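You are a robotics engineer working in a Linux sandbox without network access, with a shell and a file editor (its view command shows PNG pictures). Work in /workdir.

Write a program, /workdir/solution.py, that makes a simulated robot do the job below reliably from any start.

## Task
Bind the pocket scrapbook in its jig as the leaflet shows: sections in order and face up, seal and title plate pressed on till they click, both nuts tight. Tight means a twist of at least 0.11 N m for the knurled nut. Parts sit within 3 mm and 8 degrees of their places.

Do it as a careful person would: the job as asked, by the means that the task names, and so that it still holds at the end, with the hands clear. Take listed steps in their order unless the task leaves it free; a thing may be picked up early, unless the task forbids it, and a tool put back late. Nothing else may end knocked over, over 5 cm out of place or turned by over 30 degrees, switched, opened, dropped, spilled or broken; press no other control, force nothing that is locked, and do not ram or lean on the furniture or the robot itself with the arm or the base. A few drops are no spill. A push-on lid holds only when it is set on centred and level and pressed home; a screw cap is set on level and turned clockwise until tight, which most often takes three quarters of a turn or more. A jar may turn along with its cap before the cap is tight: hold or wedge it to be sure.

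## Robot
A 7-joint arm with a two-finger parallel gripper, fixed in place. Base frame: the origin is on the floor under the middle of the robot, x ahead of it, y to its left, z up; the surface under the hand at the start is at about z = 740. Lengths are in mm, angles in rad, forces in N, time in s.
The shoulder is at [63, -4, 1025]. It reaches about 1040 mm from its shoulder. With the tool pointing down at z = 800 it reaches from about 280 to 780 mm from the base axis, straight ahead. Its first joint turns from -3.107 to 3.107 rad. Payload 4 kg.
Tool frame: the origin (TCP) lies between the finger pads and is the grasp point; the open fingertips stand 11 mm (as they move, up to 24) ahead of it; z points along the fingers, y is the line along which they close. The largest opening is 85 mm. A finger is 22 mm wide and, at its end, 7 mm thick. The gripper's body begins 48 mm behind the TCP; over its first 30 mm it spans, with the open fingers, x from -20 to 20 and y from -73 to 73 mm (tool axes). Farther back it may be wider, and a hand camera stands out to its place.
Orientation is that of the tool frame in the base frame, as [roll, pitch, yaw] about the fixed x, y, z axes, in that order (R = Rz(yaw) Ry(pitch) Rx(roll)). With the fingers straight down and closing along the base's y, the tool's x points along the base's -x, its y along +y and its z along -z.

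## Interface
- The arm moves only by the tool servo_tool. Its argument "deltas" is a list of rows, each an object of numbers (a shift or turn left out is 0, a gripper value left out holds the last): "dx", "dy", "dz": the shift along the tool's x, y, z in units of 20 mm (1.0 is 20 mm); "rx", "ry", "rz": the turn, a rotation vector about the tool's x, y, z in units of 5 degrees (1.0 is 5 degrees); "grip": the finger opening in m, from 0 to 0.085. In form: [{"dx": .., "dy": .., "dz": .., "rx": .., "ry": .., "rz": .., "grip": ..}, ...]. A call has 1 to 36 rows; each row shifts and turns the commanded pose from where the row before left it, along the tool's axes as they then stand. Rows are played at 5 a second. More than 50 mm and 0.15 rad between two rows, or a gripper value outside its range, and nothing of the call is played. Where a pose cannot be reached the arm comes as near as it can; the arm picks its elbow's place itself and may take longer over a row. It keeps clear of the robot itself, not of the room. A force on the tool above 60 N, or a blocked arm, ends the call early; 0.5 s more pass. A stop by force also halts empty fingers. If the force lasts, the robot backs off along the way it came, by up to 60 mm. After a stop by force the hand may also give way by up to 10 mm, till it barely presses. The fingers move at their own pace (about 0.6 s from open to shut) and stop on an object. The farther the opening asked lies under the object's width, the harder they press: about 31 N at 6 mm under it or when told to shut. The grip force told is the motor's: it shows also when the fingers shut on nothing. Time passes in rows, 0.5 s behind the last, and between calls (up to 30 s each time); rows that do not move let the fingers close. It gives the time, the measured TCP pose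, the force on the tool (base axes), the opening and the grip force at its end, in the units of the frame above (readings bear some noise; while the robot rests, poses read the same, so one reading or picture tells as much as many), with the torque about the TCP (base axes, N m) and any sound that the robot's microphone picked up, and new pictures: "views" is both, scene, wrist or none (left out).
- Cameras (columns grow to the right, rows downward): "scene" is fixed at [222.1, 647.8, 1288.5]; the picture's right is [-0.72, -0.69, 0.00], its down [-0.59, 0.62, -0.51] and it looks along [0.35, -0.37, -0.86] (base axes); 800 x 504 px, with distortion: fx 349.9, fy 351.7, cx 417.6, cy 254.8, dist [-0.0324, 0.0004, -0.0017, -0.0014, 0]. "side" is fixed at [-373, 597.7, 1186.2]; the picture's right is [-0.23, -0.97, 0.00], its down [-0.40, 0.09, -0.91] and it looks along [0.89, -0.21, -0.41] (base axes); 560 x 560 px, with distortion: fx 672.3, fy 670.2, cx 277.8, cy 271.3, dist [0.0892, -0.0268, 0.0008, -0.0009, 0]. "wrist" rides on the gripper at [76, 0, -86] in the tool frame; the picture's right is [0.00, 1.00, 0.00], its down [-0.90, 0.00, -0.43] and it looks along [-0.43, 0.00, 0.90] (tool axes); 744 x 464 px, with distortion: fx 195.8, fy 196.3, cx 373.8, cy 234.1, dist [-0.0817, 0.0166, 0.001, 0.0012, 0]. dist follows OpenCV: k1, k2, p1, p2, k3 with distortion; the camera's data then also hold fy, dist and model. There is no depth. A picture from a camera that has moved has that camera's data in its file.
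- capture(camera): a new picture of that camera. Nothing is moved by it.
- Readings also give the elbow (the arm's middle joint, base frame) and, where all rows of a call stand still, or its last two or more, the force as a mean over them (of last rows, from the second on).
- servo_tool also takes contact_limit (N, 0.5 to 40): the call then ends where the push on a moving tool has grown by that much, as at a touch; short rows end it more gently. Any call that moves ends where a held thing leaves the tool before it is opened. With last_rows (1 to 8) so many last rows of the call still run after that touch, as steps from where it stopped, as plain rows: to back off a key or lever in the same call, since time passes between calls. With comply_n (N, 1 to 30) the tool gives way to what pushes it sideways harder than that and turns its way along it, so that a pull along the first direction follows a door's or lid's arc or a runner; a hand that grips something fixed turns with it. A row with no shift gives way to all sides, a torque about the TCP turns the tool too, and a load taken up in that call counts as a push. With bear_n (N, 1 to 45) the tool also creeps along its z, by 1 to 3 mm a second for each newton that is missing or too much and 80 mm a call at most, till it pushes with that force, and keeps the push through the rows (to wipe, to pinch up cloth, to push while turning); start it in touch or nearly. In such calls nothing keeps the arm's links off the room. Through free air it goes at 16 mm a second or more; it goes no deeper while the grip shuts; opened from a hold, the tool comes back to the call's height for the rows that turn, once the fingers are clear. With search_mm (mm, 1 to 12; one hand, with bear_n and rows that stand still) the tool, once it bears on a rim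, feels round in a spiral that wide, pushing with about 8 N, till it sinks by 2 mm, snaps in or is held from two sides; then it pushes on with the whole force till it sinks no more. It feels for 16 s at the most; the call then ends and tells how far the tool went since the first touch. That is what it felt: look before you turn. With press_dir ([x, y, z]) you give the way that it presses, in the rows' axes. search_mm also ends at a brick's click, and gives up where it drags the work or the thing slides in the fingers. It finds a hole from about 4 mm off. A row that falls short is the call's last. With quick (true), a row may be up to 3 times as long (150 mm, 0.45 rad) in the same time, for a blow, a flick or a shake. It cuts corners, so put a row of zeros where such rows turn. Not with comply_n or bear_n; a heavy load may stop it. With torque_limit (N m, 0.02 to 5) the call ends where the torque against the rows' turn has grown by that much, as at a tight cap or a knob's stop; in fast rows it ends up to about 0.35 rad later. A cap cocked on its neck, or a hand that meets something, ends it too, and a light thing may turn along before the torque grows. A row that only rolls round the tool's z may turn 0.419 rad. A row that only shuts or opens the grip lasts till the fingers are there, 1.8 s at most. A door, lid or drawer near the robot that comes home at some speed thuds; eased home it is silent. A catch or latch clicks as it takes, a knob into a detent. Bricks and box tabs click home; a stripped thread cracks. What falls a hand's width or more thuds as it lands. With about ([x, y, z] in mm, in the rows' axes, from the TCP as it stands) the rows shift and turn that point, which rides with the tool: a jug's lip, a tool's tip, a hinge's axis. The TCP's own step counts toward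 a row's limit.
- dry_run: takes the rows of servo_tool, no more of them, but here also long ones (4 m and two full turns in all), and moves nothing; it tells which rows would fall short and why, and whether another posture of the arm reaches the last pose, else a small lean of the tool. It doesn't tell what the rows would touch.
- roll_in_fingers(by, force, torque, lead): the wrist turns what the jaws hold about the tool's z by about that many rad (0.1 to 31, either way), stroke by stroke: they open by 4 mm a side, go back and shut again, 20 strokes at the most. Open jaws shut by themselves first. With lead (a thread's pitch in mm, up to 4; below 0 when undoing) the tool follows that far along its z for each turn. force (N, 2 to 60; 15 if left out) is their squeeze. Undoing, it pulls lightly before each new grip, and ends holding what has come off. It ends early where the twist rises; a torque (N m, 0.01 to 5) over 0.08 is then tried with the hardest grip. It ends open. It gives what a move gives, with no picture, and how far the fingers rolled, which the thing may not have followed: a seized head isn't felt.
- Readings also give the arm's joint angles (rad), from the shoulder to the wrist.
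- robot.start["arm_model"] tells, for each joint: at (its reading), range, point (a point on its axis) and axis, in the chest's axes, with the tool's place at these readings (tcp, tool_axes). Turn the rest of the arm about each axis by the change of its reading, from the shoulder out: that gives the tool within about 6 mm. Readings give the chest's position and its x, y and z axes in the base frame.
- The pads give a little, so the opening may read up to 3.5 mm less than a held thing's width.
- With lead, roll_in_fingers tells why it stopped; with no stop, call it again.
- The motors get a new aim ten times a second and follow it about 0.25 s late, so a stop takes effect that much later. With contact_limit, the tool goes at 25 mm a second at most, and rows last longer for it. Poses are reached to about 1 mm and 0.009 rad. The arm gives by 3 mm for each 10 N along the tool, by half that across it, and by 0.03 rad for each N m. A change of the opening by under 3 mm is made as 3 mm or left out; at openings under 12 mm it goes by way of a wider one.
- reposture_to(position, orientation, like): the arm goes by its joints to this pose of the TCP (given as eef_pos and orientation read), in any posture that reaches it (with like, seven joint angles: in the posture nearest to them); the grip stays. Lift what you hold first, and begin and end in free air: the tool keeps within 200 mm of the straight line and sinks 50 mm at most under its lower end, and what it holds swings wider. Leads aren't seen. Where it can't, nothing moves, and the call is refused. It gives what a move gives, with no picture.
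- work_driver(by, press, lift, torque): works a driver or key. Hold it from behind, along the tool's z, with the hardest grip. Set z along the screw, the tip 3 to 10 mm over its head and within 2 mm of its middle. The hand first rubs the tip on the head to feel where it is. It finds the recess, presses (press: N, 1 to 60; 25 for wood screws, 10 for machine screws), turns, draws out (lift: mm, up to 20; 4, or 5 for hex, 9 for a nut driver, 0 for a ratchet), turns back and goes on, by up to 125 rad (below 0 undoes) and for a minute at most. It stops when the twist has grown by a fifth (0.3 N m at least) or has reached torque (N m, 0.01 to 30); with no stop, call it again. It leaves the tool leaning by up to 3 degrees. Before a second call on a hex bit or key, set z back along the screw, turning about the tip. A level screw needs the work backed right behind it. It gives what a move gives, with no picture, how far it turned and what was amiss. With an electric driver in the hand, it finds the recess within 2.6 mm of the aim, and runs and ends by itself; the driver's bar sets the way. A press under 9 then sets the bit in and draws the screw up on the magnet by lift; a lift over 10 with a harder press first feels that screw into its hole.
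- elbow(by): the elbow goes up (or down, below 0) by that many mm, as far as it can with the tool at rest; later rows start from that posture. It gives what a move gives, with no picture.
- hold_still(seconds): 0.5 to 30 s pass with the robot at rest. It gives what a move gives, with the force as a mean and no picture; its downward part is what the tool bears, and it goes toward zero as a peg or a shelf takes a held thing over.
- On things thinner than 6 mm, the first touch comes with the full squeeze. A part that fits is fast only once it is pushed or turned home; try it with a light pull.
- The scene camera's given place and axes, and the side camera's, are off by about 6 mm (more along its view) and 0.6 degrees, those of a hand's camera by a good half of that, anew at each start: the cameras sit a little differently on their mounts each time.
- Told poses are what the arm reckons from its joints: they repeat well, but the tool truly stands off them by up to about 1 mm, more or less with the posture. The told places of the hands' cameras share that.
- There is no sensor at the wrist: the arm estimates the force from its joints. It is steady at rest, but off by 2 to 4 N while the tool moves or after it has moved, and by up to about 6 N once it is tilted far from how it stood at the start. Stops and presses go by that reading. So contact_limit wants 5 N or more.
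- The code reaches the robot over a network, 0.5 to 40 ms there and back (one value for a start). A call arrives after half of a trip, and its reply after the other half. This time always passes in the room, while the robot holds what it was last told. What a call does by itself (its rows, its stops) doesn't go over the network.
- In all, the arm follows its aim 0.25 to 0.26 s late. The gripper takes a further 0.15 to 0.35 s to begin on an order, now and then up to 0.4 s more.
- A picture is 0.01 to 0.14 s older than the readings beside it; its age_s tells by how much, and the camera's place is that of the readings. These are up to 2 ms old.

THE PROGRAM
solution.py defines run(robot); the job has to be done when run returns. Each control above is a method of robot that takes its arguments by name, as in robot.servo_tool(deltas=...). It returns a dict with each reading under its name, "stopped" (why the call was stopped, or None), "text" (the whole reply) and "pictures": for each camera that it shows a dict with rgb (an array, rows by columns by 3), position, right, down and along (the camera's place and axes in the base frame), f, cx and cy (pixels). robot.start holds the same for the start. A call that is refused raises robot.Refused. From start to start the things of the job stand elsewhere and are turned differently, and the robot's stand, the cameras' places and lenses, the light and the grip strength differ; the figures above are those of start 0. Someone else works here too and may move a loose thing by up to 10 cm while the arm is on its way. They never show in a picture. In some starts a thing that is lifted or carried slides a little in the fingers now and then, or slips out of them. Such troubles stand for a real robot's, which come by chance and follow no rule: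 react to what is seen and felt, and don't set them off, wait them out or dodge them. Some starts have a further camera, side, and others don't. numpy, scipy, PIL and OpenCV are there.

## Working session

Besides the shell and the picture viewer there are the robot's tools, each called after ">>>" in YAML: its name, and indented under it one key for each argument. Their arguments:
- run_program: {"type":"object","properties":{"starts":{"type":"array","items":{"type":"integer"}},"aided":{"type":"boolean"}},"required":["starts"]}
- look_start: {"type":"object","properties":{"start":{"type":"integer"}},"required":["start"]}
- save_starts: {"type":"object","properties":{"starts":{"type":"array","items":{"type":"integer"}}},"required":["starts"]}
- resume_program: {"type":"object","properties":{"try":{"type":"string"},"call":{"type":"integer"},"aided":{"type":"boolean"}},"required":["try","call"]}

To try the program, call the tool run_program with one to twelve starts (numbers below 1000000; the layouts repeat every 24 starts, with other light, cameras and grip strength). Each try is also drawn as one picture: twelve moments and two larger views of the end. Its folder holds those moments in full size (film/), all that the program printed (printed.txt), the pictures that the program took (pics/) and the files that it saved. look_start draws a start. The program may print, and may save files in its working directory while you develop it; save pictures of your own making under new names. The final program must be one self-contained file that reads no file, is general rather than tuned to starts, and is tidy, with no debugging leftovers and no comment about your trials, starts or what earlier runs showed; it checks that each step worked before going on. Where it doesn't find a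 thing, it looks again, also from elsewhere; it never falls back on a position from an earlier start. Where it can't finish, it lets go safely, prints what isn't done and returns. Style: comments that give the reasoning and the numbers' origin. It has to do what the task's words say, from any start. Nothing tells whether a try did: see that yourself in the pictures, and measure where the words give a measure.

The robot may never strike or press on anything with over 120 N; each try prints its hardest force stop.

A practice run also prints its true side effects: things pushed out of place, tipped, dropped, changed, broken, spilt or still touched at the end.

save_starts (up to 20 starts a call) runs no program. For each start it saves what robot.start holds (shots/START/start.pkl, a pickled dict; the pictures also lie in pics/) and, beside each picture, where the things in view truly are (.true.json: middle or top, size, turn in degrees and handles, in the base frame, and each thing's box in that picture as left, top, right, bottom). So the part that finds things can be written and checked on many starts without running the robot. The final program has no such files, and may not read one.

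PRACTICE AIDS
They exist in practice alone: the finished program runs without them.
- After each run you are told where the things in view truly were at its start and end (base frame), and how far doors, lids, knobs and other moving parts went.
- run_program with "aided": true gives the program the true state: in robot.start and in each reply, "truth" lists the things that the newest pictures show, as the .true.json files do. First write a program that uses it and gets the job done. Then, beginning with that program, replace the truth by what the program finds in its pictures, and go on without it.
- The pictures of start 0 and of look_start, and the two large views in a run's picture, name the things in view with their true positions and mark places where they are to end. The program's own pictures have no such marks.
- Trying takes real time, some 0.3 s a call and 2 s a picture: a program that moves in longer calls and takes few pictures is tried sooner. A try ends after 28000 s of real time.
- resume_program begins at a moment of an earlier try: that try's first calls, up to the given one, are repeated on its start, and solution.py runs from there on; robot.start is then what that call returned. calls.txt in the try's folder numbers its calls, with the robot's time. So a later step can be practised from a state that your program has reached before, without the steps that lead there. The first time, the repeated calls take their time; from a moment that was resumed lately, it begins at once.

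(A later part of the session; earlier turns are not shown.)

View /workdir/runs/079_start308/film.png

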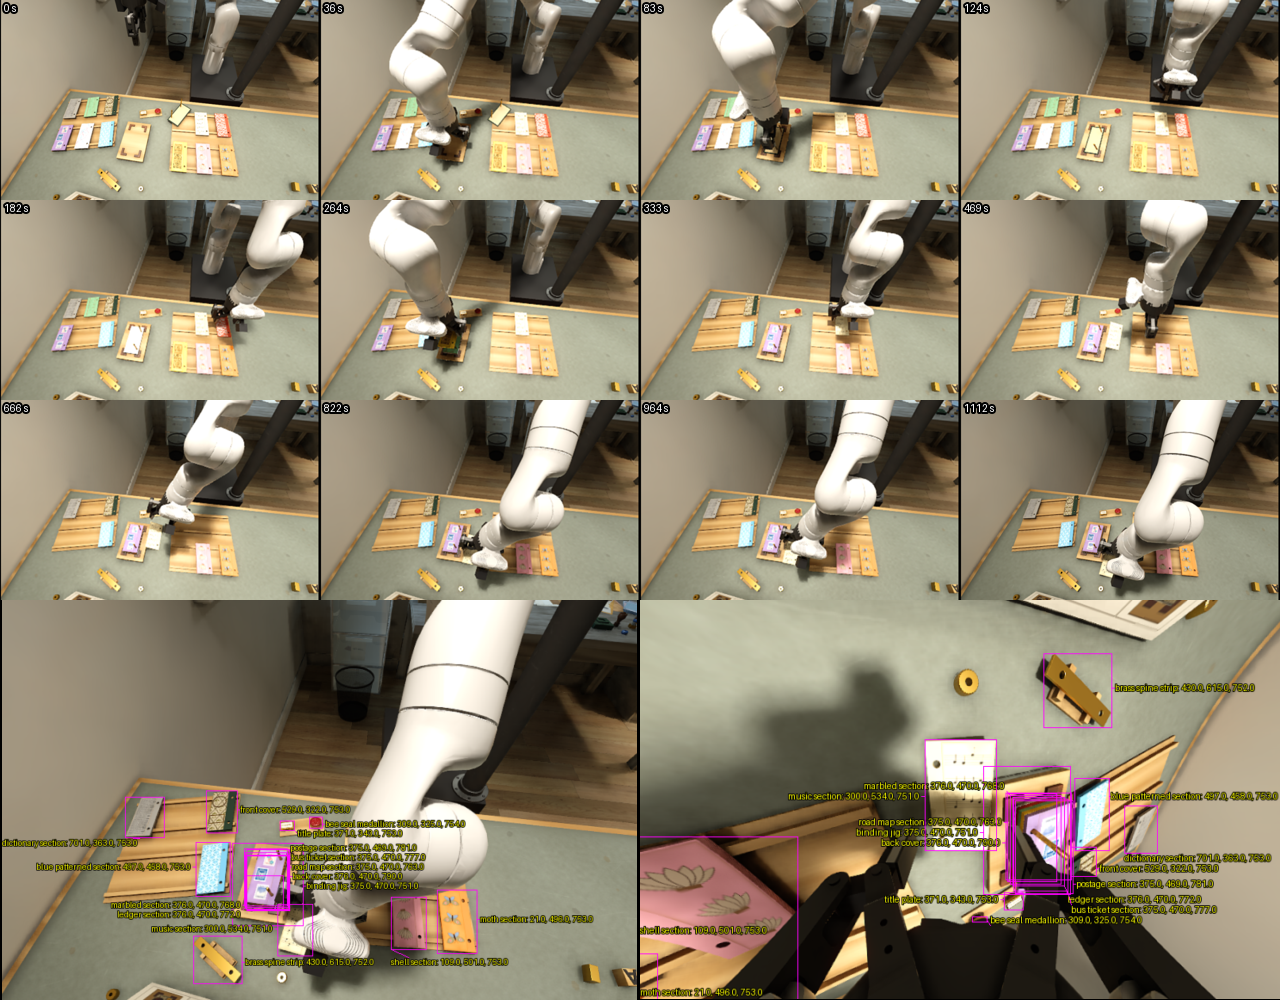

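```bash
cd /workdir && awk '/== .* music/{f=1} f' runs/079_start308/log.txt | cut -c1-200 | tail -n +91 | grep -v "note\|locate" | head -80
```

```text
[633 c390 v126]   feel reach_down True above goal 9.7 side [-3.63  0.3 ] F [-1.5, -2.6, -1.6]
[633 c390 v126]   reach_down False (-72.4,-30.7,754.7 y0.1 t21.6) over goal -1.5
[642 c396 v128]  DRAG music section (-72.4,-30.8,754.3 y0.0 t21.0)
[649 c398 v128]   feel drag True above goal 19.2 side [-0.03  0.12] F [-1.3, -2.1, -1.0]
[651 c399 v128]   wiped [-17.71 -17.65   0.  ] (-104.2,-44.3,773.1 y60.9 t0.8) [1.3, -0.3, 5.3]
[671 c408 v131]  grasp music section (-72.6,-30.6,754.7 y0.0 t22.0) side 90 lean [0. 0.] roll 28 cover 1.9 open 68 at [0. 0.] doubt 13.8
[675 c410 v131]   feel reach_down True above goal 9.6 side [-3.69  0.51] F [-1.8, -0.9, -1.6]
[675 c410 v131]   reach_down False (-72.6,-30.6,754.7 y0.0 t22.0) over goal -1.5
[684 c417 v133]  grasp music section (-72.3,-30.7,754.6 y-0.0 t21.4) side 90 lean [0. 0.] roll 29 cover 2.1 open 68 at [ -0. -12.] doubt 12.3
[687 c419 v133]   feel reach_down True above goal 9.5 side [-4.01 -0.9 ] F [-0.7, -2.5, -0.6]
[687 c419 v133]   reach_down False (-72.3,-30.7,754.6 y-0.0 t21.4) over goal -1.6
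[696 c426 v135]  grasp music section (-72.5,-30.7,754.7 y0.0 t22.0) side 90 lean [0. 0.] roll 28 cover 1.9 open 68 at [ 0. 12.] doubt 12.2
[700 c428 v135]   feel reach_down True above goal 9.8 side [-3.1   0.28] F [-1.7, -1.4, 0.0]
[700 c428 v135]   reach_down False (-72.5,-30.7,754.7 y0.0 t22.0) over goal -1.7
[709 c434 v137]  DRAG music section (-72.6,-30.7,753.8 y0.0 t21.0)
[718 c436 v137]   feel drag True above goal 19.7 side [0.25 0.6 ] F [-0.5, -0.4, 0.0]
[720 c437 v137]   wiped [ -0.04 -25.     0.  ] (-87.2,-52.9,775.5 y61.0 t0.2) [0.9, 2.0, 4.5]
[740 c446 v140]  grasp music section (-72.7,-30.6,754.9 y0.1 t21.8) side 90 lean [0. 0.] roll 28 cover 2.2 open 68 at [0. 0.] doubt 10.5
[743 c448 v140]   feel reach_down True above goal 9.6 side [-4.1   0.35] F [-0.8, -0.7, -1.5]
[743 c448 v140]   reach_down False (-72.7,-30.6,754.9 y0.1 t21.8) over goal -1.4
[752 c455 v142]  grasp music section (-72.5,-30.9,754.6 y0.0 t22.0) side 90 lean [0. 0.] roll 29 cover 1.9 open 68 at [ -0. -12.] doubt 10.9
[756 c457 v142]   feel reach_down True above goal 9.7 side [-4.31  0.38] F [-0.7, -1.4, -1.4]
[756 c457 v142]   reach_down False (-72.5,-30.9,754.6 y0.0 t22.0) over goal -1.3
[765 c464 v144]  grasp music section (-72.4,-30.6,754.6 y-0.0 t20.8) side 90 lean [0. 0.] roll 28 cover 2.5 open 68 at [ 0. 12.] doubt 10.4
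[769 c466 v144]   feel reach_down True above goal 9.3 side [-3.09  0.57] F [-1.1, 0.0, -2.1]
[770 c467 v144]   reach_down True (-72.4,-30.6,754.6 y-0.0 t20.8) over goal 2.2
[771 c468 v144]   grip 44 44.0 [-1.2, -0.9, -2.2]
[772 c469 v144]   grip 68 67.9 [-0.6, -0.7, -4.0]
[780 c475 v146]  DRAG music section (-73.0,-31.0,754.2 y-0.1 t20.8)
[790 c477 v146]   feel drag True above goal 19.1 side [ 0.12 -0.01] F [-0.8, 0.0, -0.7]
[796 c478 v146]   wiped [  0.36 100.     0.  ] (-86.9,68.0,780.4 y60.8 t0.2) [-2.7, -7.9, 7.9]
[823 c489 v150]  grasp music section (-73.5,24.4,754.6 y0.0 t21.2) side 90 lean [0. 0.] roll 25 cover 2.2 open 68 at [0. 0.] doubt 14.0
[827 c491 v150]   feel reach_down True above goal 9.7 side [-3.48 -0.4 ] F [-0.3, -1.7, -0.4]
[827 c491 v150]   reach_down False (-73.5,24.4,754.6 y0.0 t21.2) over goal -1.6
[828 c492 v150] SETBACK the fingers don't get round the music section
[828 c492 v150]  recover NoneType (-94.6,24.3,809.1 y90.0 t21.1) 67.9
[834 c498 v152]   bookfit 2 [ 0.12 -0.51] -0.2 sup 0.72 shown 0.99
[842 c503 v154]  grasp music section (-73.5,24.4,754.3 y-0.0 t20.4) side 90 lean [0. 0.] roll 26 cover 2.3 open 68 at [ -0. -12.] doubt 18.0
[845 c505 v154]   feel reach_down True above goal 9.4 side [-2.52  0.36] F [-1.3, -2.7, -1.3]
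[846 c506 v154]   reach_down True (-73.5,24.4,754.3 y-0.0 t20.4) over goal 2.4
[847 c507 v154]   grip 44 44.3 [0.4, -1.4, 0.1]
[848 c508 v154]   grip 68 68.5 [-0.6, -1.3, -1.6]
[857 c515 v156]  grasp music section (-74.3,24.4,754.2 y-0.0 t21.2) side 90 lean [0. 0.] roll 25 cover 1.7 open 68 at [ 0. 12.] doubt 17.9
[860 c517 v156]   feel reach_down True above goal 9.8 side [-3.73 -0.41] F [-2.2, -1.5, 0.8]
[860 c517 v156]   reach_down False (-74.3,24.4,754.2 y-0.0 t21.2) over goal -1.3
[868 c523 v158]  DRAG music section (-74.2,24.1,754.3 y-0.3 t20.6)
[874 c525 v158]   feel drag True above goal 18.5 side [ 0.25 -0.3 ] F [-1.2, -1.8, -0.2]
[876 c526 v158]   wiped [-25.     0.21   0.  ] (-112.2,24.1,770.2 y63.7 t0.3) [1.8, -1.1, 2.9]
[890 c535 v161]  grasp music section (-74.7,24.0,754.2 y-0.0 t21.1) side 90 lean [0. 0.] roll 25 cover 1.8 open 68 at [0. 0.] doubt 9.7
[893 c537 v161]   feel reach_down True above goal 9.5 side [-3.09  0.08] F [-2.1, -0.3, -1.9]
[893 c537 v161]   reach_down False (-74.7,24.0,754.2 y-0.0 t21.1) over goal -1.9
[902 c544 v163]  grasp music section (-74.8,24.1,754.0 y0.0 t21.0) side 90 lean [0. 0.] roll 26 cover 1.8 open 68 at [ -0. -12.] doubt 11.0
[906 c546 v163]   feel reach_down True above goal 9.7 side [-3.68  0.35] F [-0.5, -1.7, -0.1]
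[906 c546 v163]   reach_down False (-74.8,24.1,754.0 y0.0 t21.0) over goal -1.5
[915 c553 v165]  grasp music section (-74.7,24.2,754.2 y-0.0 t20.7) side 90 lean [0. 0.] roll 25 cover 2.0 open 68 at [ 0. 12.] doubt 10.8
[918 c555 v165]   feel reach_down True above goal 9.7 side [-2.92  0.02] F [-0.9, -0.5, -0.7]
[918 c555 v165]   reach_down False (-74.7,24.2,754.2 y-0.0 t20.7) over goal -1.8
[926 c561 v167]  DRAG music section (-74.8,24.1,753.5 y0.1 t20.2)
[932 c563 v167]   feel drag True above goal 19.1 side [0.29 0.49] F [-2.3, -1.3, -0.1]
[934 c564 v167]   wiped [-17.66  17.7    0.  ] (-105.9,42.3,773.2 y63.7 t0.4) [-1.7, -5.8, 6.0]
[952 c573 v170]  grasp music section (-74.7,24.3,754.2 y-0.0 t20.2) side 90 lean [0. 0.] roll 25 cover 2.2 open 68 at [0. 0.] doubt 13.3
[956 c575 v170]   feel reach_down True above goal 9.8 side [-3.08  0.14] F [-1.9, -2.7, -0.9]
[956 c575 v170]   reach_down False (-74.7,24.3,754.2 y-0.0 t20.2) over goal -1.6
[964 c582 v172]  grasp music section (-74.9,24.2,754.4 y-0.0 t20.0) side 90 lean [0. 0.] roll 26 cover 2.6 open 68 at [ -0. -12.] doubt 12.8
[968 c584 v172]   feel reach_down True above goal 9.6 side [-3.23 -0.22] F [-0.1, -0.8, 3.4]
[969 c585 v172]   reach_down True (-74.9,24.2,754.4 y-0.0 t20.0) over goal 2.4
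[970 c586 v172]   grip 44 44.0 [-2.2, -0.2, 1.6]
[971 c587 v172]   grip 68 67.9 [-1.8, -0.5, -1.3]
[980 c594 v174]  grasp music section (-75.4,24.4,753.9 y-0.1 t19.8) side 90 lean [0. 0.] roll 25 cover 2.2 open 68 at [ 0. 12.] doubt 12.5
[983 c596 v174]   feel reach_down True above goal 9.6 side [-3.21  0.17] F [-1.9, -2.0, -2.6]
[984 c597 v174]   reach_down True (-75.4,24.4,753.9 y-0.1 t19.8) over goal 2.0
[985 c598 v174]   grip 44 44.0 [-1.3, -0.7, -1.7]
[986 c599 v174]   grip 68 67.9 [-1.2, -0.8, -2.9]
[988 c600 v174] SETBACK the fingers don't get round the music section
[988 c600 v174]  recover NoneType (-94.5,36.6,808.5 y89.9 t19.7) 67.9
[994 c606 v176]   bookfit 2 [0.33 0.29] -0.3 sup 0.73 shown 0.99
[1000 c610 v178]  DRAG music section (-76.1,24.2,753.8 y-0.2 t19.5)
[1007 c612 v178]   feel drag True above goal 18.2 side [-0.47 -0.69] F [-1.8, -1.7, -2.1]
[1009 c613 v178]   wiped [-17.79 -17.56   0.  ] (-107.3,10.1,772.9 y64.0 t1.2) [0.3, 2.0, 7.7]
[1027 c622 v181]  grasp music section (-76.0,24.5,754.1 y-0.0 t20.3) side 90 lean [0. 0.] roll 25 cover 2.1 open 68 at [0. 0.] doubt 13.0
```

```bash
cd /workdir && cat src/57_grasp.py
```

```text
# ---------------------------------------------------------------- choosing a grasp

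FINGER_HALF = 11.0
PITCHES = either_way(3, 6, *range(10, 51, 5))
LEAST_COVER = 1.2  # mm of a part's edge that the pads need


@functools.cache
def hand_points(opening):
    """Points all over the hand, a few mm apart, in the tool frame: gripper, camera housing and wrist."""
    wrist = np.array([48 * heading(k * math.pi / 4) + z * UP for k in range(8) for z in (-110, -310)])
    hulls = hand_hulls(opening) + [box_corners((50, 100), (-25, 25), (-75, -130)), wrist]
    points = np.vstack([(hull[:, None] * share + hull * (1 - share)).reshape(-1, 3)
                        for hull in hulls for share in np.linspace(0, 0.5, 5)])
    return np.vstack([*hulls, points[np.unique(np.round(points / 4), axis=0, return_index=True)[1]]])


@functools.cache
def tip_points(opening):
    across = np.array([0, 4, 7.5]) + opening / 2
    return box_corners(np.linspace(-FINGER_HALF, FINGER_HALF, 7), np.r_[across, -across], (fingertip(opening),))


class Relief:
    """A map of the heights round a point: all that is known to lie there but the part at that point, widened by a cell."""

    CELL, CELLS = 1.5, 170

    def __init__(self, stock, centre):
        steps = np.arange(-self.CELLS, self.CELLS + 1) * self.CELL
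        points = box_corners(steps + centre[0], steps + centre[1], (JIG_TOP,))
        tops = [stock.book.height_at(points)]
        tops += [box_height(pose, half, points) for pose, half in stock.blocks(centre)
                 if level_gap(pose.p, centre) < 260 + max(half)]
        self.heights = cv2.dilate(np.maximum(np.max(tops, 0), TABLE).reshape(len(steps), -1), np.ones((3, 3)))
        self.corner = points[0, :2]

    def at(self, points):
        cells = np.clip(np.round((points[..., :2] - self.corner) / self.CELL).astype(int), 0, 2 * self.CELLS)
        return self.heights[cells[..., 0], cells[..., 1]]

    def depth(self, points):
        """How deep (mm) the deepest of these points lies in something; below 0 if all are clear."""
        return (self.at(points) - points[..., 2]).max()

    def settled(self, part, pose, inset):
        """The pose that a part sinks to: on the plane, lowest at its middle, that clears all under it but its rim."""
        under = pose(part.underside(inset))
        rows = np.c_[np.ones(len(under)), under[:, :2] - under[:, :2].mean(0)]
        z, *slope = linprog((1, 0, 0), -rows, -self.at(under), bounds=(None, None)).x
        lean = unit(np.array([slope[1], -slope[0], 0])) * math.atan(math.hypot(*slope))
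        sunk = Pose(at_height(pose.p, z + part.thick), turn(lean) @ turn(UP * pose.yaw))
        return sunk if sunk.p[2] < pose.p[2] + 2 else pose

    def slide(self, part, pose, way, inset):
        """The poses that a part takes every 5 mm as it is drawn this way, up to where it would bump into something."""
        pose = self.settled(part, pose, inset)
        for _ in range(30):
            under, after = pose(part.underside(inset)), self.settled(part, pose.shifted(5 * way), inset)
            bumps = (self.at(under + 7 * way) > np.maximum(self.at(under), under[:, 2]) + 2).any()
            if bumps or after.p[2] > pose.p[2] + 0.3:
                return
            yield (pose := after)


class Grasp:
    """A way to hold a part. tool is the tool's pose in the part's frame.

    A pitch (about the line on which the jaws close) or a roll leans the hand back toward the robot, for parts
    that an upright hand can't reach, or away from what a part leans on.
    """

    def __init__(self, part, side, pitch, roll, shift, slack):
        pitched = downward(side) @ turn((0, math.radians(pitch), 0))
        R = pitched @ turn((math.radians(roll), 0, 0))
        higher, corner = part.width / 2 * abs(R[2, 1]), FINGER_HALF * abs(pitched[2, 0])
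        depth = max(part.thick - part.tips, higher + 4 - part.stands)
        # Leaning fingers meet the part with their lowest corner, so they go on till that is at its middle.
        tip = np.array([*part.grip_at, -depth]) + shift * heading(side) + FINGER_HALF * at_height(pitched[:, 2], 0)
        self.part, self.side = part, side
        self.width = part.width * math.cos(math.radians(roll))
        self.opening = min(round(self.width + 2 * slack), 85)
        self.tool = Pose(tip - R[:, 2] * fingertip(self.width), R)
        self.way_out = UP - 0.5 * at_height(pitched[:, 2], 0) + math.tan(math.radians(roll)) * pitched[:, 1]
        self.cover = part.stands + depth - higher + 0.75 * corner  # how much of the edge the higher pad has
        self.stroke = part.stands + depth + higher + corner  # from where the lower one clears the part
        self.room = 0.0  # under the fingertips, once they are shut
        self.upright = abs(pitch) <= part.most_pitch and abs(roll) <= part.most_roll and abs(shift) <= part.most_shift
        self.back = self.upright * (64 if part.small else 35)  # mm; this starts the camera more nearly over the part

    def over(self, pose, height=0.0, back=0.0):
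        """The tool's pose on its way in to a part at pose."""
        return pose @ self.tool.shifted(height * self.way_out - back * heading(self.side))

    def way_in(self, pose):
        """Poses down a slope and then straight down, so near together that no corner of the book fits between them."""
        slope = [self.over(pose, 30 + share * (50 if self.part.small else 45), share * self.back)
                 for share in np.linspace(1, 0, 7)]
        return slope + [self.over(pose, height) for height in (18, 10, 4, 0)]

    def keep_clear(self, pose, relief):
        """Takes the part higher up where the fingertips would meet something."""
        tips = self.over(pose)(np.vstack([tip_points(self.opening), tip_points(round(self.width))]))
        room = -relief.depth(tips)
        if self.part.small:  # whatever it lies on is likely to be wider
            room = min(room, pose.local(tips)[:, 2].min() + self.part.thick)
        lift = max(0.5 - room, 0.0)
        self.tool, self.cover, self.room = self.tool.shifted(lift * UP), self.cover - lift, room + lift

    def spin_for(self, seat):
        """The seat, turned as the part allows, that suits the wrist best; None if the hand can't get there."""
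        seats = [seat.spun(spin) for spin in self.part.spins]
        seats = [s for s in seats if self.upright and in_reach(self.over(s)) and in_reach(self.over(s, 50))]
        return min(seats, key=lambda s: abs(stance(self.over(s))[0]), default=None)


def crowding(tools, opening, point, stock, headroom=15.0):
    """How far (mm) the hand stands out of the space known to be free, when it works at this point."""
    points, at = hand_points(opening), stock.layout.local(point)
    hand = np.vstack([stock.layout.local(tool(points)) for tool in tools])
    height = hand[:, 2] + JIG_TOP - TABLE
    beside = np.abs(hand[:, 0]).max() - max(FREE_SIDE, abs(at[0]) + 25)
    behind = (hand[:, 1] - 0.5 * height).max() - max(FREE_BACK, at[1] + 15)
    low = RAILS + headroom - TABLE - height[np.tile(points[:, 2] < -40, len(tools))].min()  # the body over the racks
    return max(beside, 0) + max(behind, 0) + 10 * max(low, 0)


def choose_grasp(part, pose, stock, relief, failed=(), most=150.0):
    """The easiest grasp on a part at pose, best one that can take it straight to the book; None if there is none.

    Costs are in degrees of pitch, up to most. failed holds tool poses and openings that came to nothing.
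    """
    rolls = [roll for roll in part.rolls if abs(roll) <= part.most_level_roll + math.degrees(pose.tilt)]
    choices = [(abs(pitch) + 3 * abs(roll) + shift ** 2 / 100 + 3 * (part.slack - slack), side, pitch, roll, shift, slack)
               for side, pitch, roll, shift, slack
               in itertools.product(part.sides, PITCHES, rolls, part.shifts, (part.slack, 2.5))]
    chosen, least = None, most
    for cost, *choice in sorted(choices):
        if cost >= least:
            break
        grasp = Grasp(part, *choice)
        if not in_reach(grasp.over(pose)):
            continue
        grasp.keep_clear(pose, relief)
        tool = grasp.over(pose)
        if grasp.cover < LEAST_COVER + 0.5 or not in_reach(grasp.over(pose, 25)):
            continue
        cost += abs(stance(tool)[0]) + 15 * max(3.8 - grasp.cover, 0)
        cost += 25 * (grasp.spin_for(stock.book.seat(part)) is None)  # it would have to be set down and taken again
        for other, opening in failed:  # with the hand turned half round, the fingers come to the same places
            apart = level_gap(tool.p, other.p) / 20 + np.linalg.norm(np.cross(tool.R[:, 1:].T, other.R[:, 1:].T))
            cost += ramp(apart + abs(opening - grasp.opening) / 8, 1, 0) * (20 + 5 * tool.R[:, 0] @ other.R[:, 0])
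        for back, extra in ((grasp.back, 0), (0, 20)):
            if cost + extra < least:
                grasp.back = back
                way = grasp.way_in(pose)
                extra += crowding([way[0], way[-1]], grasp.opening, pose.p, stock)
                if cost + extra < least and all(relief.depth(step(hand_points(grasp.opening))) < 0.5 for step in way[::-1]):
                    chosen, least = grasp, cost + extra
                    break
    return chosen
```

```bash
cd /workdir && sed -n 1,470p src/60_job.py
```

```text
# ---------------------------------------------------------------- the job

OVER_POSTS = JIG_TOP + POST_HEIGHT + 14  # the height at which the empty fingers cross the table
# Places for the TCP in the jig's frame. From 150 mm up the camera shows 300 mm to either side, and from 110 mm
# before the TCP to 185 mm behind it.
RACK_LOOKOUTS = [(-215, -120, 150), (-215, 10, 150), (215, 10, 150), (215, -120, 150)]
LOOKOUTS = [(0, -130, 150), (0, 50, 150), (-270, 50, 160), (-290, -130, 160), (250, -130, 150), (250, 50, 150),
            (0, -60, 230), (-300, -40, 230)]
# From lower down the hand shades what the light burns out.
LOW_LOOKOUTS = [(x, y, 105) for y, way in ((-190, 1), (-70, -1), (50, 1)) for x in range(-340, 341, 136)[::way]]
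FIRST_LOOK = {BACK: (-215, -120, 0), PLATE: (0, -130, 0), SEAL: (0, -130, 0)}  # where the kit lays them out
# Sideways shifts (mm) for further tries at a seat, a little under the 1.3 mm that the posts' cones take up.
# Along the jaws comes first, since they centre a part across.
NUDGES = [(0, 0, 0), (0, 0, 0), (0, -1.1, 0), (0, 1.1, 0), (-1.1, 0, 0), (1.1, 0, 0)]
# The same for the brackets, where the cover's 0.6 mm of play is all there is.
BRACKET_NUDGES = 0.7 * np.array(NUDGES + [(x, y, 0) for x in (-1.2, 1.2) for y in (-1.2, 1.2)]
                                + [2.2 * np.array(nudge) for nudge in NUDGES[2:]])
# The same for a nut, in the tool's axes.
NUT_NUDGES = [0 * UP] + [mm * heading(math.radians(degrees)) for mm, turns in (
    (1.3, (0, 180, 90, 270)), (2.2, (0, 180, 45, 225, 135, 315, 90, 270))) for degrees in turns]
MOST_LEAN, LEAN_TO_CAMERA = 1.3, 0.7  # rad; with more, the hand's body or its camera would meet the table
TIGHT = 0.11  # N m
NUT_TORQUE = 1.55 * TIGHT
NUT_PITCH = 1.0  # mm a turn
GATE = 165.0  # mm from its seat, a carried part is clear of the book even if that was moved by 100 mm


class Job:
    def __init__(self, robot):
        self.arm = Arm(robot)
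        self.book = self.stock = None
        self.grasp = self.track = None  # the grasp in use, and what was known of the held part
        self.held = self.seen = None  # that part's pose in the tool frame, and its pose as the camera shows it
        self.spin = 0.0  # of its seat
        self.searched = []  # the places from which the part in work has been looked for
        self.dragged = []  # the pose that a part had before each drag, and the way that it was drawn
        self.book_views = []  # of the book as it is now
        self.wary = True  # whether pictures past the held part are believed when they don't show the book

    # ------------------------------------------------------------ getting about

    def travel(self, goal, **options):
        """With empty fingers: up, across above the posts, and down."""
        tips = box_corners((-FINGER_HALF, FINGER_HALF), (-45, 45), (fingertip(0),))
        corners = [pose.shifted(max(OVER_POSTS - pose(tips)[:, 2].min(), 0) * UP) for pose in (self.arm.aim, goal)]
        if options and corners[0].p[2] > self.arm.aim.p[2] + 10:  # the fingers move only once they are clear
            self.arm.move(corners[0])
        self.arm.move(*corners, goal, **options)

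    def lowest(self, tool):
        """The least height of the TCP at which the hand and its load pass this place."""
        part = self.grasp.part
        points = tool(np.vstack([hand_points(round(self.arm.opening)), self.held(part.underside())]))
        # A small part can't tip far. It goes lower over the table, so as not to tumble away if it falls.
        over_table = RAILS + (12 if part.small else Section.thick + part.sag)
        floor = np.maximum(self.book.height_at(points, part.sag / 4) + part.sag, over_table)
        return tool.p[2] + (floor - points[:, 2]).max()

    def carry(self, goal):
        """Takes the held part straight to the goal, low over the table and in steps over the book."""
        start = self.arm.aim
        floor = min(start.p[2], goal.p[2])
        corners = [start.at_height(max(self.lowest(start), floor))] * 2
        poses = [corners[-1]] + between(corners[-1], goal, 4.0)
        for before, after in zip(poses, poses[1:]):
            old, new = corners[-1].p[2], max(self.lowest(after), floor)
            if abs(new - old) > 2:  # the arm cuts a step's upper corner unless it rests there
                corners += [(before if new > old else after).at_height(z) for z in (old, max(old, new), new)]
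        self.arm.move(*corners, goal.at_height(corners[-1].p[2]), goal)

    def look_from(self, place):
        layout = self.stock.layout if self.stock else self.book.pose
        self.travel(Pose(layout(place), downward(layout.yaw + math.pi / 2)), grip=0)
        return self.arm.look()

    def lookout(self, point, offset=(0, 0, 0)):
        """The place that has the camera 190 mm over the point, so that the fingers hide nothing."""
        x, y, z = self.stock.layout.local(point) + offset
        return x, min(y - 70, 90), max(z, 0) + 100

    def look_closely(self, point, offset=(0, 0, 0)):
        return self.look_from(self.lookout(point, offset))

    # ------------------------------------------------------------ finding the jig

    def jig_guesses(self, views):
        """Likely poses of the jig, best first. Its y points away from the robot, as the leaflet shows it."""
        fits = []
        for view in views:
            plan = Plan(view, at_height(view.camera.p, JIG_TOP + BRACKET_HEIGHT), 650, 2.0)
            flat = JIG_BRACKETS + JIG_PLATE
            fits += [(plan.score(flat, pose), pose) for pose in plan.matches(flat, half_turn(4), 0.3, 40, 3)]
        poses = [Pose.level(at_height(pose.p, JIG_TOP), pose.yaw) for _, pose in sorted(fits, key=lambda f: -f[0])]
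        return [pose.spun(math.pi * (pose.local(SHOULDER)[1] > 0)) for pose in poses
                if 300 < level_gap(pose.p, SHOULDER) < REACH]

    def find_jig(self):
        arm = self.arm
        home, views = arm.pose.p, [View(arm.robot.capture(camera="scene")["pictures"]["scene"]), arm.look()]
        for roll in (None, 0.0, 1.6, -1.6):
            if roll is not None:
                arm.straighten(home)
                self.travel(Pose(arm.aim.p, downward(bearing(home - SHOULDER) + roll)))
                views = [arm.look()]
            for guess in self.jig_guesses(views)[:2]:
                arm.straighten(guess.p)  # the arm may start with its elbow swung out, or too near a wall to roll there
                self.book = Book(guess)
                high = self.look_from((0, -60, 200))
                for pose in self.jig_guesses([high])[:1]:
                    if self.calibrate(pose, high):
                        self.stock = Stock(self.book, table_colour(high, self.book.pose))
                        self.stock.note_bare(high)
                        return
        raise Setback("the jig is not in sight")

    def calibrate(self, guess, high):
        """Pictures of the jig from several sides and heights give both its pose and the camera's true mount."""
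        fit = Fit([high], jig_shape, guess, (10, 10, 15, 0.002, 0.002, 0.1), (8, 5, 3, 2, 1.5))
        if fit.support < 0.5:
            return False
        away, views = bearing(guess.p - SHOULDER), [high]
        for degrees, height in ((90, 105), (30, 105), (-30, 105), (-90, 105), (-90, 40), (30, 40)):
            self.travel(Pose(guess.p + height * UP, downward(away + math.radians(degrees))), grip=70 * (height < 50))
            views.append(self.arm.look())
        fit = Fit(views, jig_shape, guess, (10, 10, 0.1, 0.002, 0.002, 0.1), (12, 8, 5, 3, 2, 1.5), np.zeros(6))
        if fit.support < 0.5:
            return False
        self.arm.mount = fit.mount
        self.book.stand_at(fit.pose)
        return True

    # ------------------------------------------------------------ finding parts

    def rests(self, part):
        """The heights that a part may lie on."""
        rests = [TABLE, RAILS] if part is not BACK else [TABLE + 1, RAILS, RAILS + 10]  # it may lie aslant
        if part.perches and self.stock.last_seen and level_gap(self.stock.last_seen.p, self.book.pose.p) < 130:
            rests += list(np.arange(JIG_TOP + self.book.top, JIG_TOP - 5, -12))
            rests += [JIG_TOP + (self.book.top + POST_HEIGHT) / 2] * (not part.small)  # propped on the posts
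        return rests

    def survey_boards(self):
        """Sees every board from close by, and again from other sides while it isn't clear which is which."""
        stock = self.stock
        for place in RACK_LOOKOUTS:
            view = self.look_from(place)
            stock.note(view, BOARDS[0], view.camera.p, 260, [RAILS])
            stock.note_bare(view)
        tracks = stock.named(BOARDS[0]).values()
        for offset in ((0, 0, 0), (-30, 25, 0), (30, 25, 0), (0, 55, 0)):  # the hand's shadow moves along
            for track in sorted(tracks, key=lambda track: -stock.layout.local(track.pose.p)[0]):
                view = self.look_closely(track.pose.p, offset)
                track.strikes += track not in stock.note(view, BOARDS[0], track.pose.p, 130, [RAILS])
            tracks = stock.unclear()
        view = self.look_from(LOOKOUTS[0])
        stock.note(view, PLATE, stock.layout(FIRST_LOOK[PLATE]), 100, [RAILS])
        stock.note_racks()
        for track in stock.named(PLATE).values():
            stock.note_tray(track.pose)

    def find(self, part):
        """The part's form and track. If it has none, looks round where it was last, then all over the table."""
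        stock, last = self.stock, self.stock.last_seen
        start = last.p if last else stock.layout(FIRST_LOOK.get(part, (0, 50, 0)))
        places = [self.lookout(start, offset) for offset in ((0, 0, 0), (-60, -25, 0), (60, 25, 0)) if last]
        places += sorted(LOOKOUTS, key=lambda place: level_gap(stock.layout(place), start) + 3 * place[2]) + LOW_LOOKOUTS
        for place in places:
            if place not in self.searched and not stock.likeliest(part):
                self.searched.append(place)
                view = self.look_from(place)
                for form in (part, *part.upset) if part in stock.disturbed else (part,):
                    stock.note(view, form, view.camera.p, 1.8 * min(place[2], 160), self.rests(form))
                if not stock.racks:  # till they are known, only the bare table can take a part
                    stock.note_bare(view)
        if not stock.likeliest(part):
            self.searched, stock.last_seen = [], last or Pose(start, stock.layout.R)
            stock.start_over(part)
            raise Missing(f"the {part.name} is not in sight")
        return stock.likeliest(part)

    # ------------------------------------------------------------ taking and setting down

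    def plan(self, part, track):
        """A grasp for the part; None if there is none, or if three have failed where it lies."""
        if part is STRIP:
            self.stock.note_stand(track.pose)
        relief = Relief(self.stock, track.pose.p)
        return choose_grasp(part, track.pose, self.stock, relief, track.failed) if len(track.failed) < 3 else None

    def glimpse(self, part, track, grasp):
        """A picture from the start of the grasp's way in, if that bears the track out. Otherwise it counts against it."""
        stock, planned, view = self.stock, track.pose, None
        try:
            if grasp:
                self.travel(grasp.way_in(planned)[0], grip=grasp.opening)
            picture = self.arm.look() if grasp else self.look_closely(planned.p)
            if track in stock.note(picture, part, planned.p, 130, [planned.p[2] - part.thick]):
                view = picture
        finally:  # also where the hand didn't get there
            if view is None:
                track.strikes += 2
                track.failed += [(grasp.over(planned), grasp.opening)] if grasp else []
                stock.last_seen = stock.last_seen or planned
        return view

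    def close_in(self, wanted):
        """Comes to 30 mm over the part with a grasp for it. It is looked at anew, for it may have been moved."""
        arm, stock = self.arm, self.stock
        for _ in range(12):
            part, track = self.find(wanted)
            planned, grasp = track.pose, self.plan(part, track)
            views = [self.glimpse(part, track, grasp)]
            if views[0] is None:
                continue
            if stock.likeliest(wanted) != (part, track) or not alike(track.pose, planned, 6, 0.12):
                continue
            if grasp:
                arm.move(grasp.over(track.pose, 30))
            views.append(arm.look() if grasp else self.look_closely(planned.p, (45, 20, -15)))
            fit = part.locate(views, track.pose)
            track.pose = fit.pose
            if part.small:  # its height is told poorly, but it can't lie under the floor of a rack or of the tray
                floor = min(Relief(stock, fit.pose.p).at(fit.pose.p), TRAY)
                track.pose = fit.pose = fit.pose.along_sight(views[0].camera.p, max(fit.pose.p[2], floor + part.thick))
            if part in BOARDS:
                track.learn(*looks(views[1], fit.pose, stock.table))
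            final = self.plan(part, track)
            # A false grip on the book, or a false drag, would do harm, so these take a surer fit.
            harmless = final and self.book.height_at(fit.pose.p) < JIG_TOP + 6
            if stock.last_seen and part.wrong_side(views, fit.pose):
                track.strikes += 2
            elif fit.quality < part.least + (0 if harmless else 0.18):
                track.strikes += 1
            elif stock.likeliest(wanted) != (part, track):
                continue
            elif not final:
                self.drag(part, track)
            else:
                if not alike(final.over(fit.pose, 30), arm.aim, 25, 0.3):
                    self.travel(final.way_in(fit.pose)[0], grip=final.opening)
                arm.move(final.over(fit.pose, 30), grip=final.opening)
                return track, final
        raise Setback(f"found no way to take the {wanted.name}")

    def reach_down(self, track, grasp):
        """Lowers the open fingers round the part. False if they land on something too high for a grip."""
        arm, part = self.arm, grasp.part
        arm.settle(grasp.over(track.pose, grasp.stroke + 8), within=0.8)
        growth = fingertip(grasp.width) - fingertip(grasp.opening)  # the fingers reach farther as they shut
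        # Pictures tell heights only to 3 mm, so fingertips that may end just over something feel for it.
        beyond = 11 if part.small else (growth + 8) * (grasp.cover < 6 or bool(self.stock.last_seen))
        if part in (PLATE, SEAL) and part not in self.stock.disturbed:
            beyond = 0  # its stand is narrower than itself
        touched = arm.feel(grasp.over(track.pose, -beyond), step=3 if beyond else 5)
        height = track.pose.local(arm.pose.p)[2] - grasp.tool.p[2] + growth  # at which shut fingers would touch
        if part.small:
            if touched and height + grasp.room > 4.5:
                return False
            track.pose = track.pose.shifted(touched * (height + grasp.room) * UP)
            arm.move(grasp.over(track.pose))
        elif touched or beyond:
            if touched and height > grasp.cover:
                return False
            arm.move(grasp.over(track.pose, touched * max(height + 0.5, min(grasp.room - 4, 0))))
        return True

    def grip_on(self, track, grasp):
        """Shuts the fingers on the part that they stand over. False if they don't get round it."""
        arm = self.arm
        track.failed.append((grasp.over(track.pose), grasp.opening))
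        if self.reach_down(track, grasp):
            arm.grip(grasp.width - 10)
            if max(grasp.width - 3.5, 1) < arm.opening < grasp.part.width + 2:
                return True
            arm.grip(grasp.opening)
            self.stock.disturbed.add(grasp.part)  # it may have rolled over between the jaws
        arm.move(grasp.over(track.pose, 40), step=15)
        return False

    def lift(self, track, grasp):
        arm, stock, part = self.arm, self.stock, grasp.part
        self.searched = []
        self.grasp, self.track, self.held = grasp, track, arm.pose.inverse() @ track.pose
        self.held.p[1] = grasp.tool.inverse().p[1]  # the jaws centre it
        self.seen = self.held
        stock.forget(part, track)
        if part is PLATE and part not in stock.disturbed:
            stock.note_tray(track.pose)
        stock.disturbed.add(part)
        self.check_hold(arm.look(), first=True)
        arm.move(arm.aim.at_height(max(self.lowest(arm.aim), arm.aim.p[2] + 8)), step=10)

    def take(self, part):
        for _ in range(8):
            track, grasp = self.close_in(part)
            if self.grip_on(track, grasp):
                return self.lift(track, grasp)
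        track.strikes += 1
        raise Setback(f"the fingers don't get round the {part.name}")

    def holding(self):
        return self.grasp is not None and self.arm.opening > self.grasp.width - 6

    def check_hold(self, view, first=False):
        """Sees how the part sits in the fingers. True if it has slid along them or turned between them."""
        arm, part = self.arm, self.grasp.part
        if not self.holding():
            raise Setback(f"the {part.name} has left the fingers")
        before, pads = arm.pose @ self.seen, self.seen.local((0, 0, fingertip(part.width) - 8))
        fit = steady = part.fit([view], before, JUST_GRIPPED if first else UNMOVED, NEARBY[not first:])
        for gain in (0.15, 0.05):  # the second search goes on from where the first ended
            moved = part.in_jaws(view, before if fit is steady else fit.pose, self.grasp.side, pads)
            if moved.support < fit.support + gain:
                break
            fit = moved
        if fit.support < 0.4:
            if part.small or part.lean:  # the fingers shade or hide it, and it can't be far off while they hold it
                return False
            raise Setback(f"the {part.name} sits askew in the fingers")
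        seen = arm.pose.inverse() @ fit.pose
        # The camera sees a held part from the side. A small one was better seen from above, before the grip.
        if fit is not steady or (not part.small and (first or not alike(fit.pose, before, 1.0, 0.02))):
            self.held, self.seen = seen @ self.seen.inverse() @ self.held, seen
        elif first:
            self.seen = seen
        return not alike(fit.pose, before, 1.5, 0.03)

    def tool_for(self, pose):
        return pose @ self.held.inverse()

    def let_go(self):
        opening, self.grasp = self.grasp.opening, None
        self.arm.grip(opening)

    def spare_places(self):
        """Level poses for the held part with nothing near them: on the racks first, and the nearest first."""
        part, stock = self.grasp.part, self.stock
        rest = RAILS if part.half[1] > 40 else RACK_FLOOR  # a shorter part fits between a row's rails
        racks = [rack.at_height(rest + part.thick) @ Pose(slot) for rack in stock.racks for slot in RACK_SLOTS]
        table = [Pose.level(at_height(point, TABLE + part.thick), stock.layout.yaw) for point in stock.bare]
        taken = [track.pose.p for _, track in stock.lying()]
        for poses in (racks, table):
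            for pose in sorted(poses, key=lambda pose: level_gap(pose.p, self.arm.pose.p)):
                if (all(level_gap(pose.p, point) > 75 for point in taken)
                        and not self.book.height_at(pose(part.underside()), 20).any()):
                    yield pose

    def put_down(self, pose, back=Pose(0 * UP)):
        arm, tool = self.arm, self.tool_for(pose)
        self.carry(tool.at_height(max(self.lowest(tool), tool.p[2] + 5)))
        arm.feel(tool.shifted(-4 * UP), step=4)
        self.let_go()
        arm.move(arm.aim @ back, (arm.aim @ back).shifted(30 * UP), step=20)

    def set_aside(self):
        """Sets the held part down, best where an upright hand can take it to the book."""
        part, stock, hand = self.grasp.part, self.stock, self.held.inverse().R
        lean = math.acos(np.clip(-hand[2, 2], -1, 1))
        if part is BACK and lean > max(LEAN_TO_CAMERA, self.grasp.tool.tilt + 0.15):  # it has swung between the pads
            return self.tip_back((0.0, max(lean - (MOST_LEAN if hand[2, 0] > 0 else LEAN_TO_CAMERA), 0.0)))
        spins = (0.0, math.pi) if len(part.spins) <= 2 else part.spins[::3]
        poses = (pose.spun(spin) for pose in self.spare_places() for spin in spins)
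        poses = list(itertools.islice((pose for pose in poses if in_reach(self.tool_for(pose))
                                       and in_reach(self.tool_for(pose).shifted(30 * UP))), 150))
        # It may come to lie a little farther off than meant.
        farther = [pose.shifted(8 * unit(at_height(pose.p - SHOULDER, 0))) for pose in poses]
        handy = (pose for pose, far in zip(poses, farther) if choose_grasp(part, far, stock, Relief(stock, far.p), most=25))
        pose = next(handy, poses[0] if poses else self.track.pose)
        self.put_down(pose)
        stock.put(part, self.track, pose)

    def fits_book(self):
        """Finds the turn of the held part's seat that the wrist can reach. False if the grip doesn't allow any."""
        part, seat = self.grasp.part, self.book.seat(self.grasp.part)
        spun = self.grasp.spin_for(seat)
        if spun is None:
            return False
        self.spin, tool = spun.yaw - seat.yaw, self.tool_for(spun)
        tips = spun.local(tool((0, 0, fingertip(part.width))))[2] + part.thick
        leans = np.degrees(np.abs(stance(tool)[1][:2]))
        return all(leans < (part.most_roll + 3, part.most_pitch + 4)) and (tips > -2 or not part.small)

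    def fetch(self, part):
        """Gets the part into an upright hand, if need be by setting it down and taking it again."""
        for _ in range(4):
            if not self.grasp:
                self.take(part)
            if self.grasp.part is not part:
                self.set_right()
            elif self.fits_book():
                return
            else:
                self.set_aside()
        raise Setback(f"found no grip on the {part.name} that fits into the book")

    def roomy_place(self, lean, *other_holds):
        """A pose for the held part at a spare place, turned by lean, that leaves the hand room with each hold."""
        part, opening = self.grasp.part, self.grasp.opening
        points = hand_points(opening)
        body = points[points[:, 2] < -40]
        for place in self.spare_places():
            relief, away = Relief(self.stock, place.p), bearing(place.p - SHOULDER)
            for degrees, sense in itertools.product(either_way(30, 60, 90, 120), (-1, 1)):
                R = turn((away + math.radians(degrees)) * UP) @ turn(sense * np.r_[lean, 0]) @ turn(-self.grasp.side * UP)
                pose = Pose(place.p, R).shifted(relief.depth(Pose(place.p, R)(part.corners())) * UP)
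                if pose(part.corners())[:, 2].min() > RAILS + 1:  # it would lie on something else
                    continue
                tools = [pose @ hold for hold in (self.held.inverse(), *other_holds)]
                # The fingers may touch down. The body keeps 5 mm over all, and over the rim that the table may have.
                lift = max(0.0, *(max(relief.depth(tool(points)), relief.depth(tool(body)) + 5,
                                      RAILS + 5 - tool(body)[:, 2].min()) for tool in tools))
                tools = [tool.shifted(lift * UP) for tool in tools]
                # A leaning part may fall the last bit, as it has to fall over anyway.
                if (lift < (17 if any(lean) else 1) and crowding(tools, opening, place.p, self.stock, 0) < 20
                        and all(in_reach(tool.shifted(rise * UP)) for tool in tools for rise in (0, 40))):
                    return pose.shifted(lift * UP)
        raise Setback(f"found no place to turn the {part.name}")

    def tip_back(self, lean, back=Pose(0 * UP)):
        """Sets the held part down at this lean, and leaves it to fall flat."""
        pose = self.roomy_place(lean, self.held.inverse() @ back)
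        self.put_down(pose, back)
        self.stock.last_seen = pose
        self.arm.rise(120)
        self.arm.straighten()

    def set_right(self):
        """Sets a part that has fallen the wrong way up down at such a lean that it falls the right way."""
        form, track = self.grasp.part, self.track
        if max(form.lean) > MOST_LEAN:  # so it is first taken anew, by a hand that leans the other way
            side = self.grasp.side if len(form.spins) > 1 else form.sides[0]
            grasp = Grasp(form, side, -math.degrees(LEAN_TO_CAMERA), 0, 0, form.slack)
            pose = next(self.spare_places(), track.pose)
            grasp.keep_clear(pose, Relief(self.stock, pose.p))
            pose = self.roomy_place((0, 0), grasp.tool)
            self.put_down(pose)
            self.stock.put(form, track, pose)
            self.travel(grasp.over(pose, 30 + form.stands))
            if not self.grip_on(track, grasp):
                return
            self.lift(track, grasp)
        # A board falls toward the hand, which has to draw back from under it.
        self.tip_back(form.lean, Pose(-max(form.half) * 1.7 * UP * isinstance(form, Overturned)))

    def drag_ends(self, part, pose, relief):
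        """The poses to which the part can slide without pushing anything, first those where it can be taken."""
        stock, ends, others = self.stock, [], []
        here = stock.layout.local(pose.p)[1]
        # As a last resort it may brush along an edge, which guides it.
        for eighth, (inset, cost) in itertools.product(range(8), ((2.5, 0), (max(0.3 * min(part.half), 5), 200))):
            way = heading(pose.yaw + eighth * math.pi / 4)
            if any(alike(pose, start, part.spacing / 2, 0.2) and way @ unit(tried) > 0.9 for start, tried in self.dragged):
                continue
            for end in list(relief.slide(part, pose, way, inset))[4::5]:
                if min(here - 15, -110) < stock.layout.local(end.p)[1] < max(here + 15, 130):  # well on the table
                    ends.append((cost + level_gap(end.p, pose.p) + 30 * (eighth % 4 > 0) + 400 * end.tilt, end))
        for _, end in sorted(ends, key=lambda pair: pair[0]):
            if choose_grasp(part, end, stock, relief, most=90):
                yield end
            else:
                others.append(end)
        yield from sorted(others, key=lambda end: 400 * end.tilt + level_gap(end.p, SHOULDER) / 4)

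    def wipe_for(self, part, pose, end, opening, relief):
        """The tool's pose with the fingertips on the part, from where they can draw it to end; None if there is none."""
        way = at_height(end.p - pose.p, 0)
        # Pressed near its high edge, a leaning part would take along what it leans on.
        spots = [-unit(pose.R[2] * (1, 1, 0))] * (pose.tilt > 0.04) + [np.zeros(3), unit(way) @ pose.R]
```

```bash
cd /workdir && sed -n 470,560p src/60_job.py; grep -n "def feel" -A32 src/20_arm.py; grep -n "def fingertip" -B3 -A22 src/*.py | head -70
```

```text
        spots = [-unit(pose.R[2] * (1, 1, 0))] * (pose.tilt > 0.04) + [np.zeros(3), unit(way) @ pose.R]
        spots += [heading(angle) for angle in 2 * half_turn(45)] * part.small
        yaws = [bearing(pose.p - SHOULDER), *(pose.yaw + 2 * half_turn(45))]  # in a gap, the fingers line up with it
        for yaw, spot, degrees in itertools.product(yaws, spots, range(0, 51, 10)):
            spot, R = 0.6 * spot * (*part.half, 0), downward(yaw) @ turn((0, math.radians(degrees), 0))
            start = Pose(pose(spot) - R @ (-FINGER_HALF * (degrees > 0), 0, fingertip(opening)), R)
            shifts = [50 * UP, end(spot) - pose(spot), *np.linspace(0, way, round(np.linalg.norm(way) / 12) + 1)]
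            tools = [start.shifted(shift) for shift in shifts]
            if all(map(in_reach, tools)) and crowding(tools[:3], opening, pose(spot), self.stock, 5) < 20:
                hand = np.vstack([tool(hand_points(opening)) for tool in tools])
                # A touch from the side is enough to tip the book, so the hand keeps 5 mm off it.
                if (relief.depth(hand) < (1.5 if part.small else 10)
                        and np.all(self.book.height_at(hand, 5) <= np.maximum(hand[:, 2], JIG_TOP + BRACKET_HEIGHT))):
                    return start
        return None

    def drag(self, part, track):
        """Draws a part that no grasp gets at to where one does, by fingertips pressed on its face."""
        arm, stock, pose = self.arm, self.stock, track.pose
        opening, relief = 20 if min(part.half) > 20 else 0, Relief(stock, pose.p)
        on_book = part.small and self.book.height_at(pose.p)  # the light book would slide along
        for end in () if on_book else self.drag_ends(part, pose, relief):
            if start := self.wipe_for(part, pose, end, opening, relief):
                way = at_height(end.p - pose.p, 0)
                self.dragged.append((pose, way))
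                self.travel(start.shifted(50 * UP), grip=opening)
                # Fingers that stop much higher than the part was seen have met something else.
                if arm.feel(start.shifted(-12 * UP), step=4) and self.short_of(start) < (4 if part.small else 10):
                    arm.wipe(way, 9.0)
                arm.rise(30)
                stock.forget(part, track)
                stock.last_seen, self.searched = end, []
                return
        track.strikes += 1
        track.failed.clear()

    # ------------------------------------------------------------ keeping track of the book

    def placing_poses(self, part):
        """Poses over the book with the hand turned as it is when it sets this part."""
        book = self.book.pose
        return [Pose(at_height(book.p, OVER_POSTS + 20), book.R @ downward(side)) for side in part.sides]

    def view_book(self, part):
        """Looks at the book from two sides. With the hand turned as it is for the part, the arm's errors cancel."""
        arm, poses = self.arm, self.placing_poses(part)
        if any(alike(arm.aim.at_height(pose.p[2]), pose, 45, 0.6) for pose in poses) and arm.opening > 20:
            arm.move(arm.aim.at_height(poses[0].p[2]), step=20)
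        else:
            self.travel(min(poses, key=lambda pose: abs(stance(pose)[0])), grip=70)
        first = arm.look()
        aside = min((arm.aim.R[:, 1], -arm.aim.R[:, 1]), key=lambda way: way @ self.book.pose.R @ (1, 1, 0))
        arm.move(arm.aim.shifted(45 * aside - 30 * arm.aim.R[:, 0]))
        self.book_views = [first, arm.look()]
        return self.book_views

    def measure_book(self, part):
        """Makes sure of the book's pose, and that it lies between the brackets."""
        book = self.book
        for _ in range(2):
            if not any(alike(view.tool, pose, 45, 0.6) for view in self.book_views for pose in self.placing_poses(part)):
                self.view_book(part)
            fit = book.fit(self.book_views, book.pose)
            if book.bears_out(fit):
                book.stand_at(fit.pose)
                break
            self.refind_book()
        # With one end of the jig hidden, a bracket can pass for the plate's edge, so a look from the side has to agree.
        if book.layers and book.left_jig(views := self.book_views or self.view_book(part)):
            if jig := book.left_jig(views + self.view_book(BACK)):
                self.reseat_book(jig)
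                raise Setback("the book has left its jig")

    def reseat_book(self, jig):
        """Lifts the book back between the brackets. The fingers go down beside it till they hold the back cover."""
        arm, book, width = self.arm, self.book, 2 * BACK.half[0]
        holds = [Pose(fingertip(width) * UP, downward(side)) for side in Section.sides]
        hold = min(holds, key=lambda hold: abs(stance(book.pose @ hold)[0]))
        self.travel((book.pose @ hold).shifted(POST_HEIGHT * UP), grip=72)
        arm.feel((book.pose @ hold).shifted(-12 * UP), step=5)
        # They stop on the jig or on a bracket, and reach farther as they shut.
        height = self.short_of(book.pose @ hold) + fingertip(width) - fingertip(72)
        if height > BRACKET_HEIGHT + 2:
            raise Setback("the fingers don't get round the book")
        hold = hold.shifted((height + 0.5) * UP)
        arm.move(book.pose @ hold)
        arm.grip(width - 10)
        clear = BRACKET_HEIGHT + 7  # without the nuts, the back cover sags on its posts
        for nudge in BRACKET_NUDGES:
            seated = jig.shifted(jig.R @ nudge) @ hold
            arm.move(arm.aim.at_height(seated.p[2] + clear + 3), step=4)
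157:    def feel(self, goal, step=3.0):
158-        """Goes slowly up or down to the goal; True if something was met. In the last 5 mm that only holds it back."""
159-        return self.move(goal, step=step, contact_limit=TOUCH) or abs(self.pose.p[2] - goal.p[2]) > HELD_BACK
160-
161-    def rise(self, by, step=20.0):
162-        self.move(self.aim.shifted(by * UP), step=step)
163-
164-    def settle(self, goal, within=0.4):
165-        """The joints stick and come to rest up to 1 mm off, elsewhere after each new approach of 3 mm or more."""
166-        for _ in range(6):
167-            self.move(goal.shifted(3 * UP), goal)
168-            twist = abs(turn_vector(self.pose.R @ goal.R.T)[2])
169-            if level_gap(self.pose.p, goal.p) + 20 * twist < within:
170-                break
171-
172-    def grip(self, opening):
173-        self.play([self.aim], grip=opening)
174-
175-    def bear(self, force, **options):
176-        self.play([self.aim] * 4, bear_n=force, **options)
177-
178-    def wipe(self, way, force):
179-        """Slides the fingertips this way over what they touch, pressing down on it."""
180-        self.play(between(self.aim, self.aim.shifted(way), 4.0), bear_n=force, press_dir=list(-self.aim.R[2]))
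181-
182-    def roll(self, **options):
183-        self.read(self.robot.roll_in_fingers(**options))
184-        self.aim = self.pose
185-
186-    def look(self):
187-        picture = self.robot.capture(camera="wrist")["pictures"]["wrist"]
188-        return View(picture, self.mount, self.pose, self.opening)
src/10_camera.py-99-
src/10_camera.py-100-# ---------------------------------------------------------------- pictures
src/10_camera.py-101-
src/10_camera.py:102:def fingertip(opening):
src/10_camera.py-103-    """How far the fingertips stand ahead of the TCP; felt by touching the table at these openings."""
src/10_camera.py-104-    return float(np.interp(opening, [0, 16, 28, 40, 54, 66, 85], [24.0, 24.3, 23.9, 22.8, 20.6, 17.4, 11.0]))
src/10_camera.py-105-
src/10_camera.py-106-
src/10_camera.py-107-def box_corners(xs, ys, zs):
src/10_camera.py-108-    return np.stack(np.meshgrid(xs, ys, zs, indexing="ij"), -1).reshape(-1, 3).astype(float)
src/10_camera.py-109-
src/10_camera.py-110-
src/10_camera.py-111-def box_height(pose, half, points):
src/10_camera.py-112-    """The height of a box's top face, which lies at pose, over or under each point; 0 beside it."""
src/10_camera.py-113-    heights = points[:, 2] - pose.local(points)[:, 2] / max(pose.R[2, 2], 0.1)
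src/10_camera.py-114-    return heights * (np.abs(pose.local(np.c_[points[:, :2], heights])[:, :2]) < half).all(1)
src/10_camera.py-115-
src/10_camera.py-116-
src/10_camera.py-117-def hand_hulls(opening):
src/10_camera.py-118-    """Convex pieces that cover the gripper, in the tool frame: body, then pad, back and links of each finger."""
src/10_camera.py-119-    tip, half = fingertip(opening), opening / 2
src/10_camera.py-120-    hulls = [np.vstack([box_corners((-16, 16), (-35, 35), (-49,)), box_corners((-38, 38), (-45, 45), (-75, -100))])]
src/10_camera.py-121-    for side in (-1, 1):
src/10_camera.py-122-        def span(x, inner, outer, *zs):
src/10_camera.py-123-            return box_corners((-x, x), (side * inner, side * outer), zs)
src/10_camera.py-124-
```

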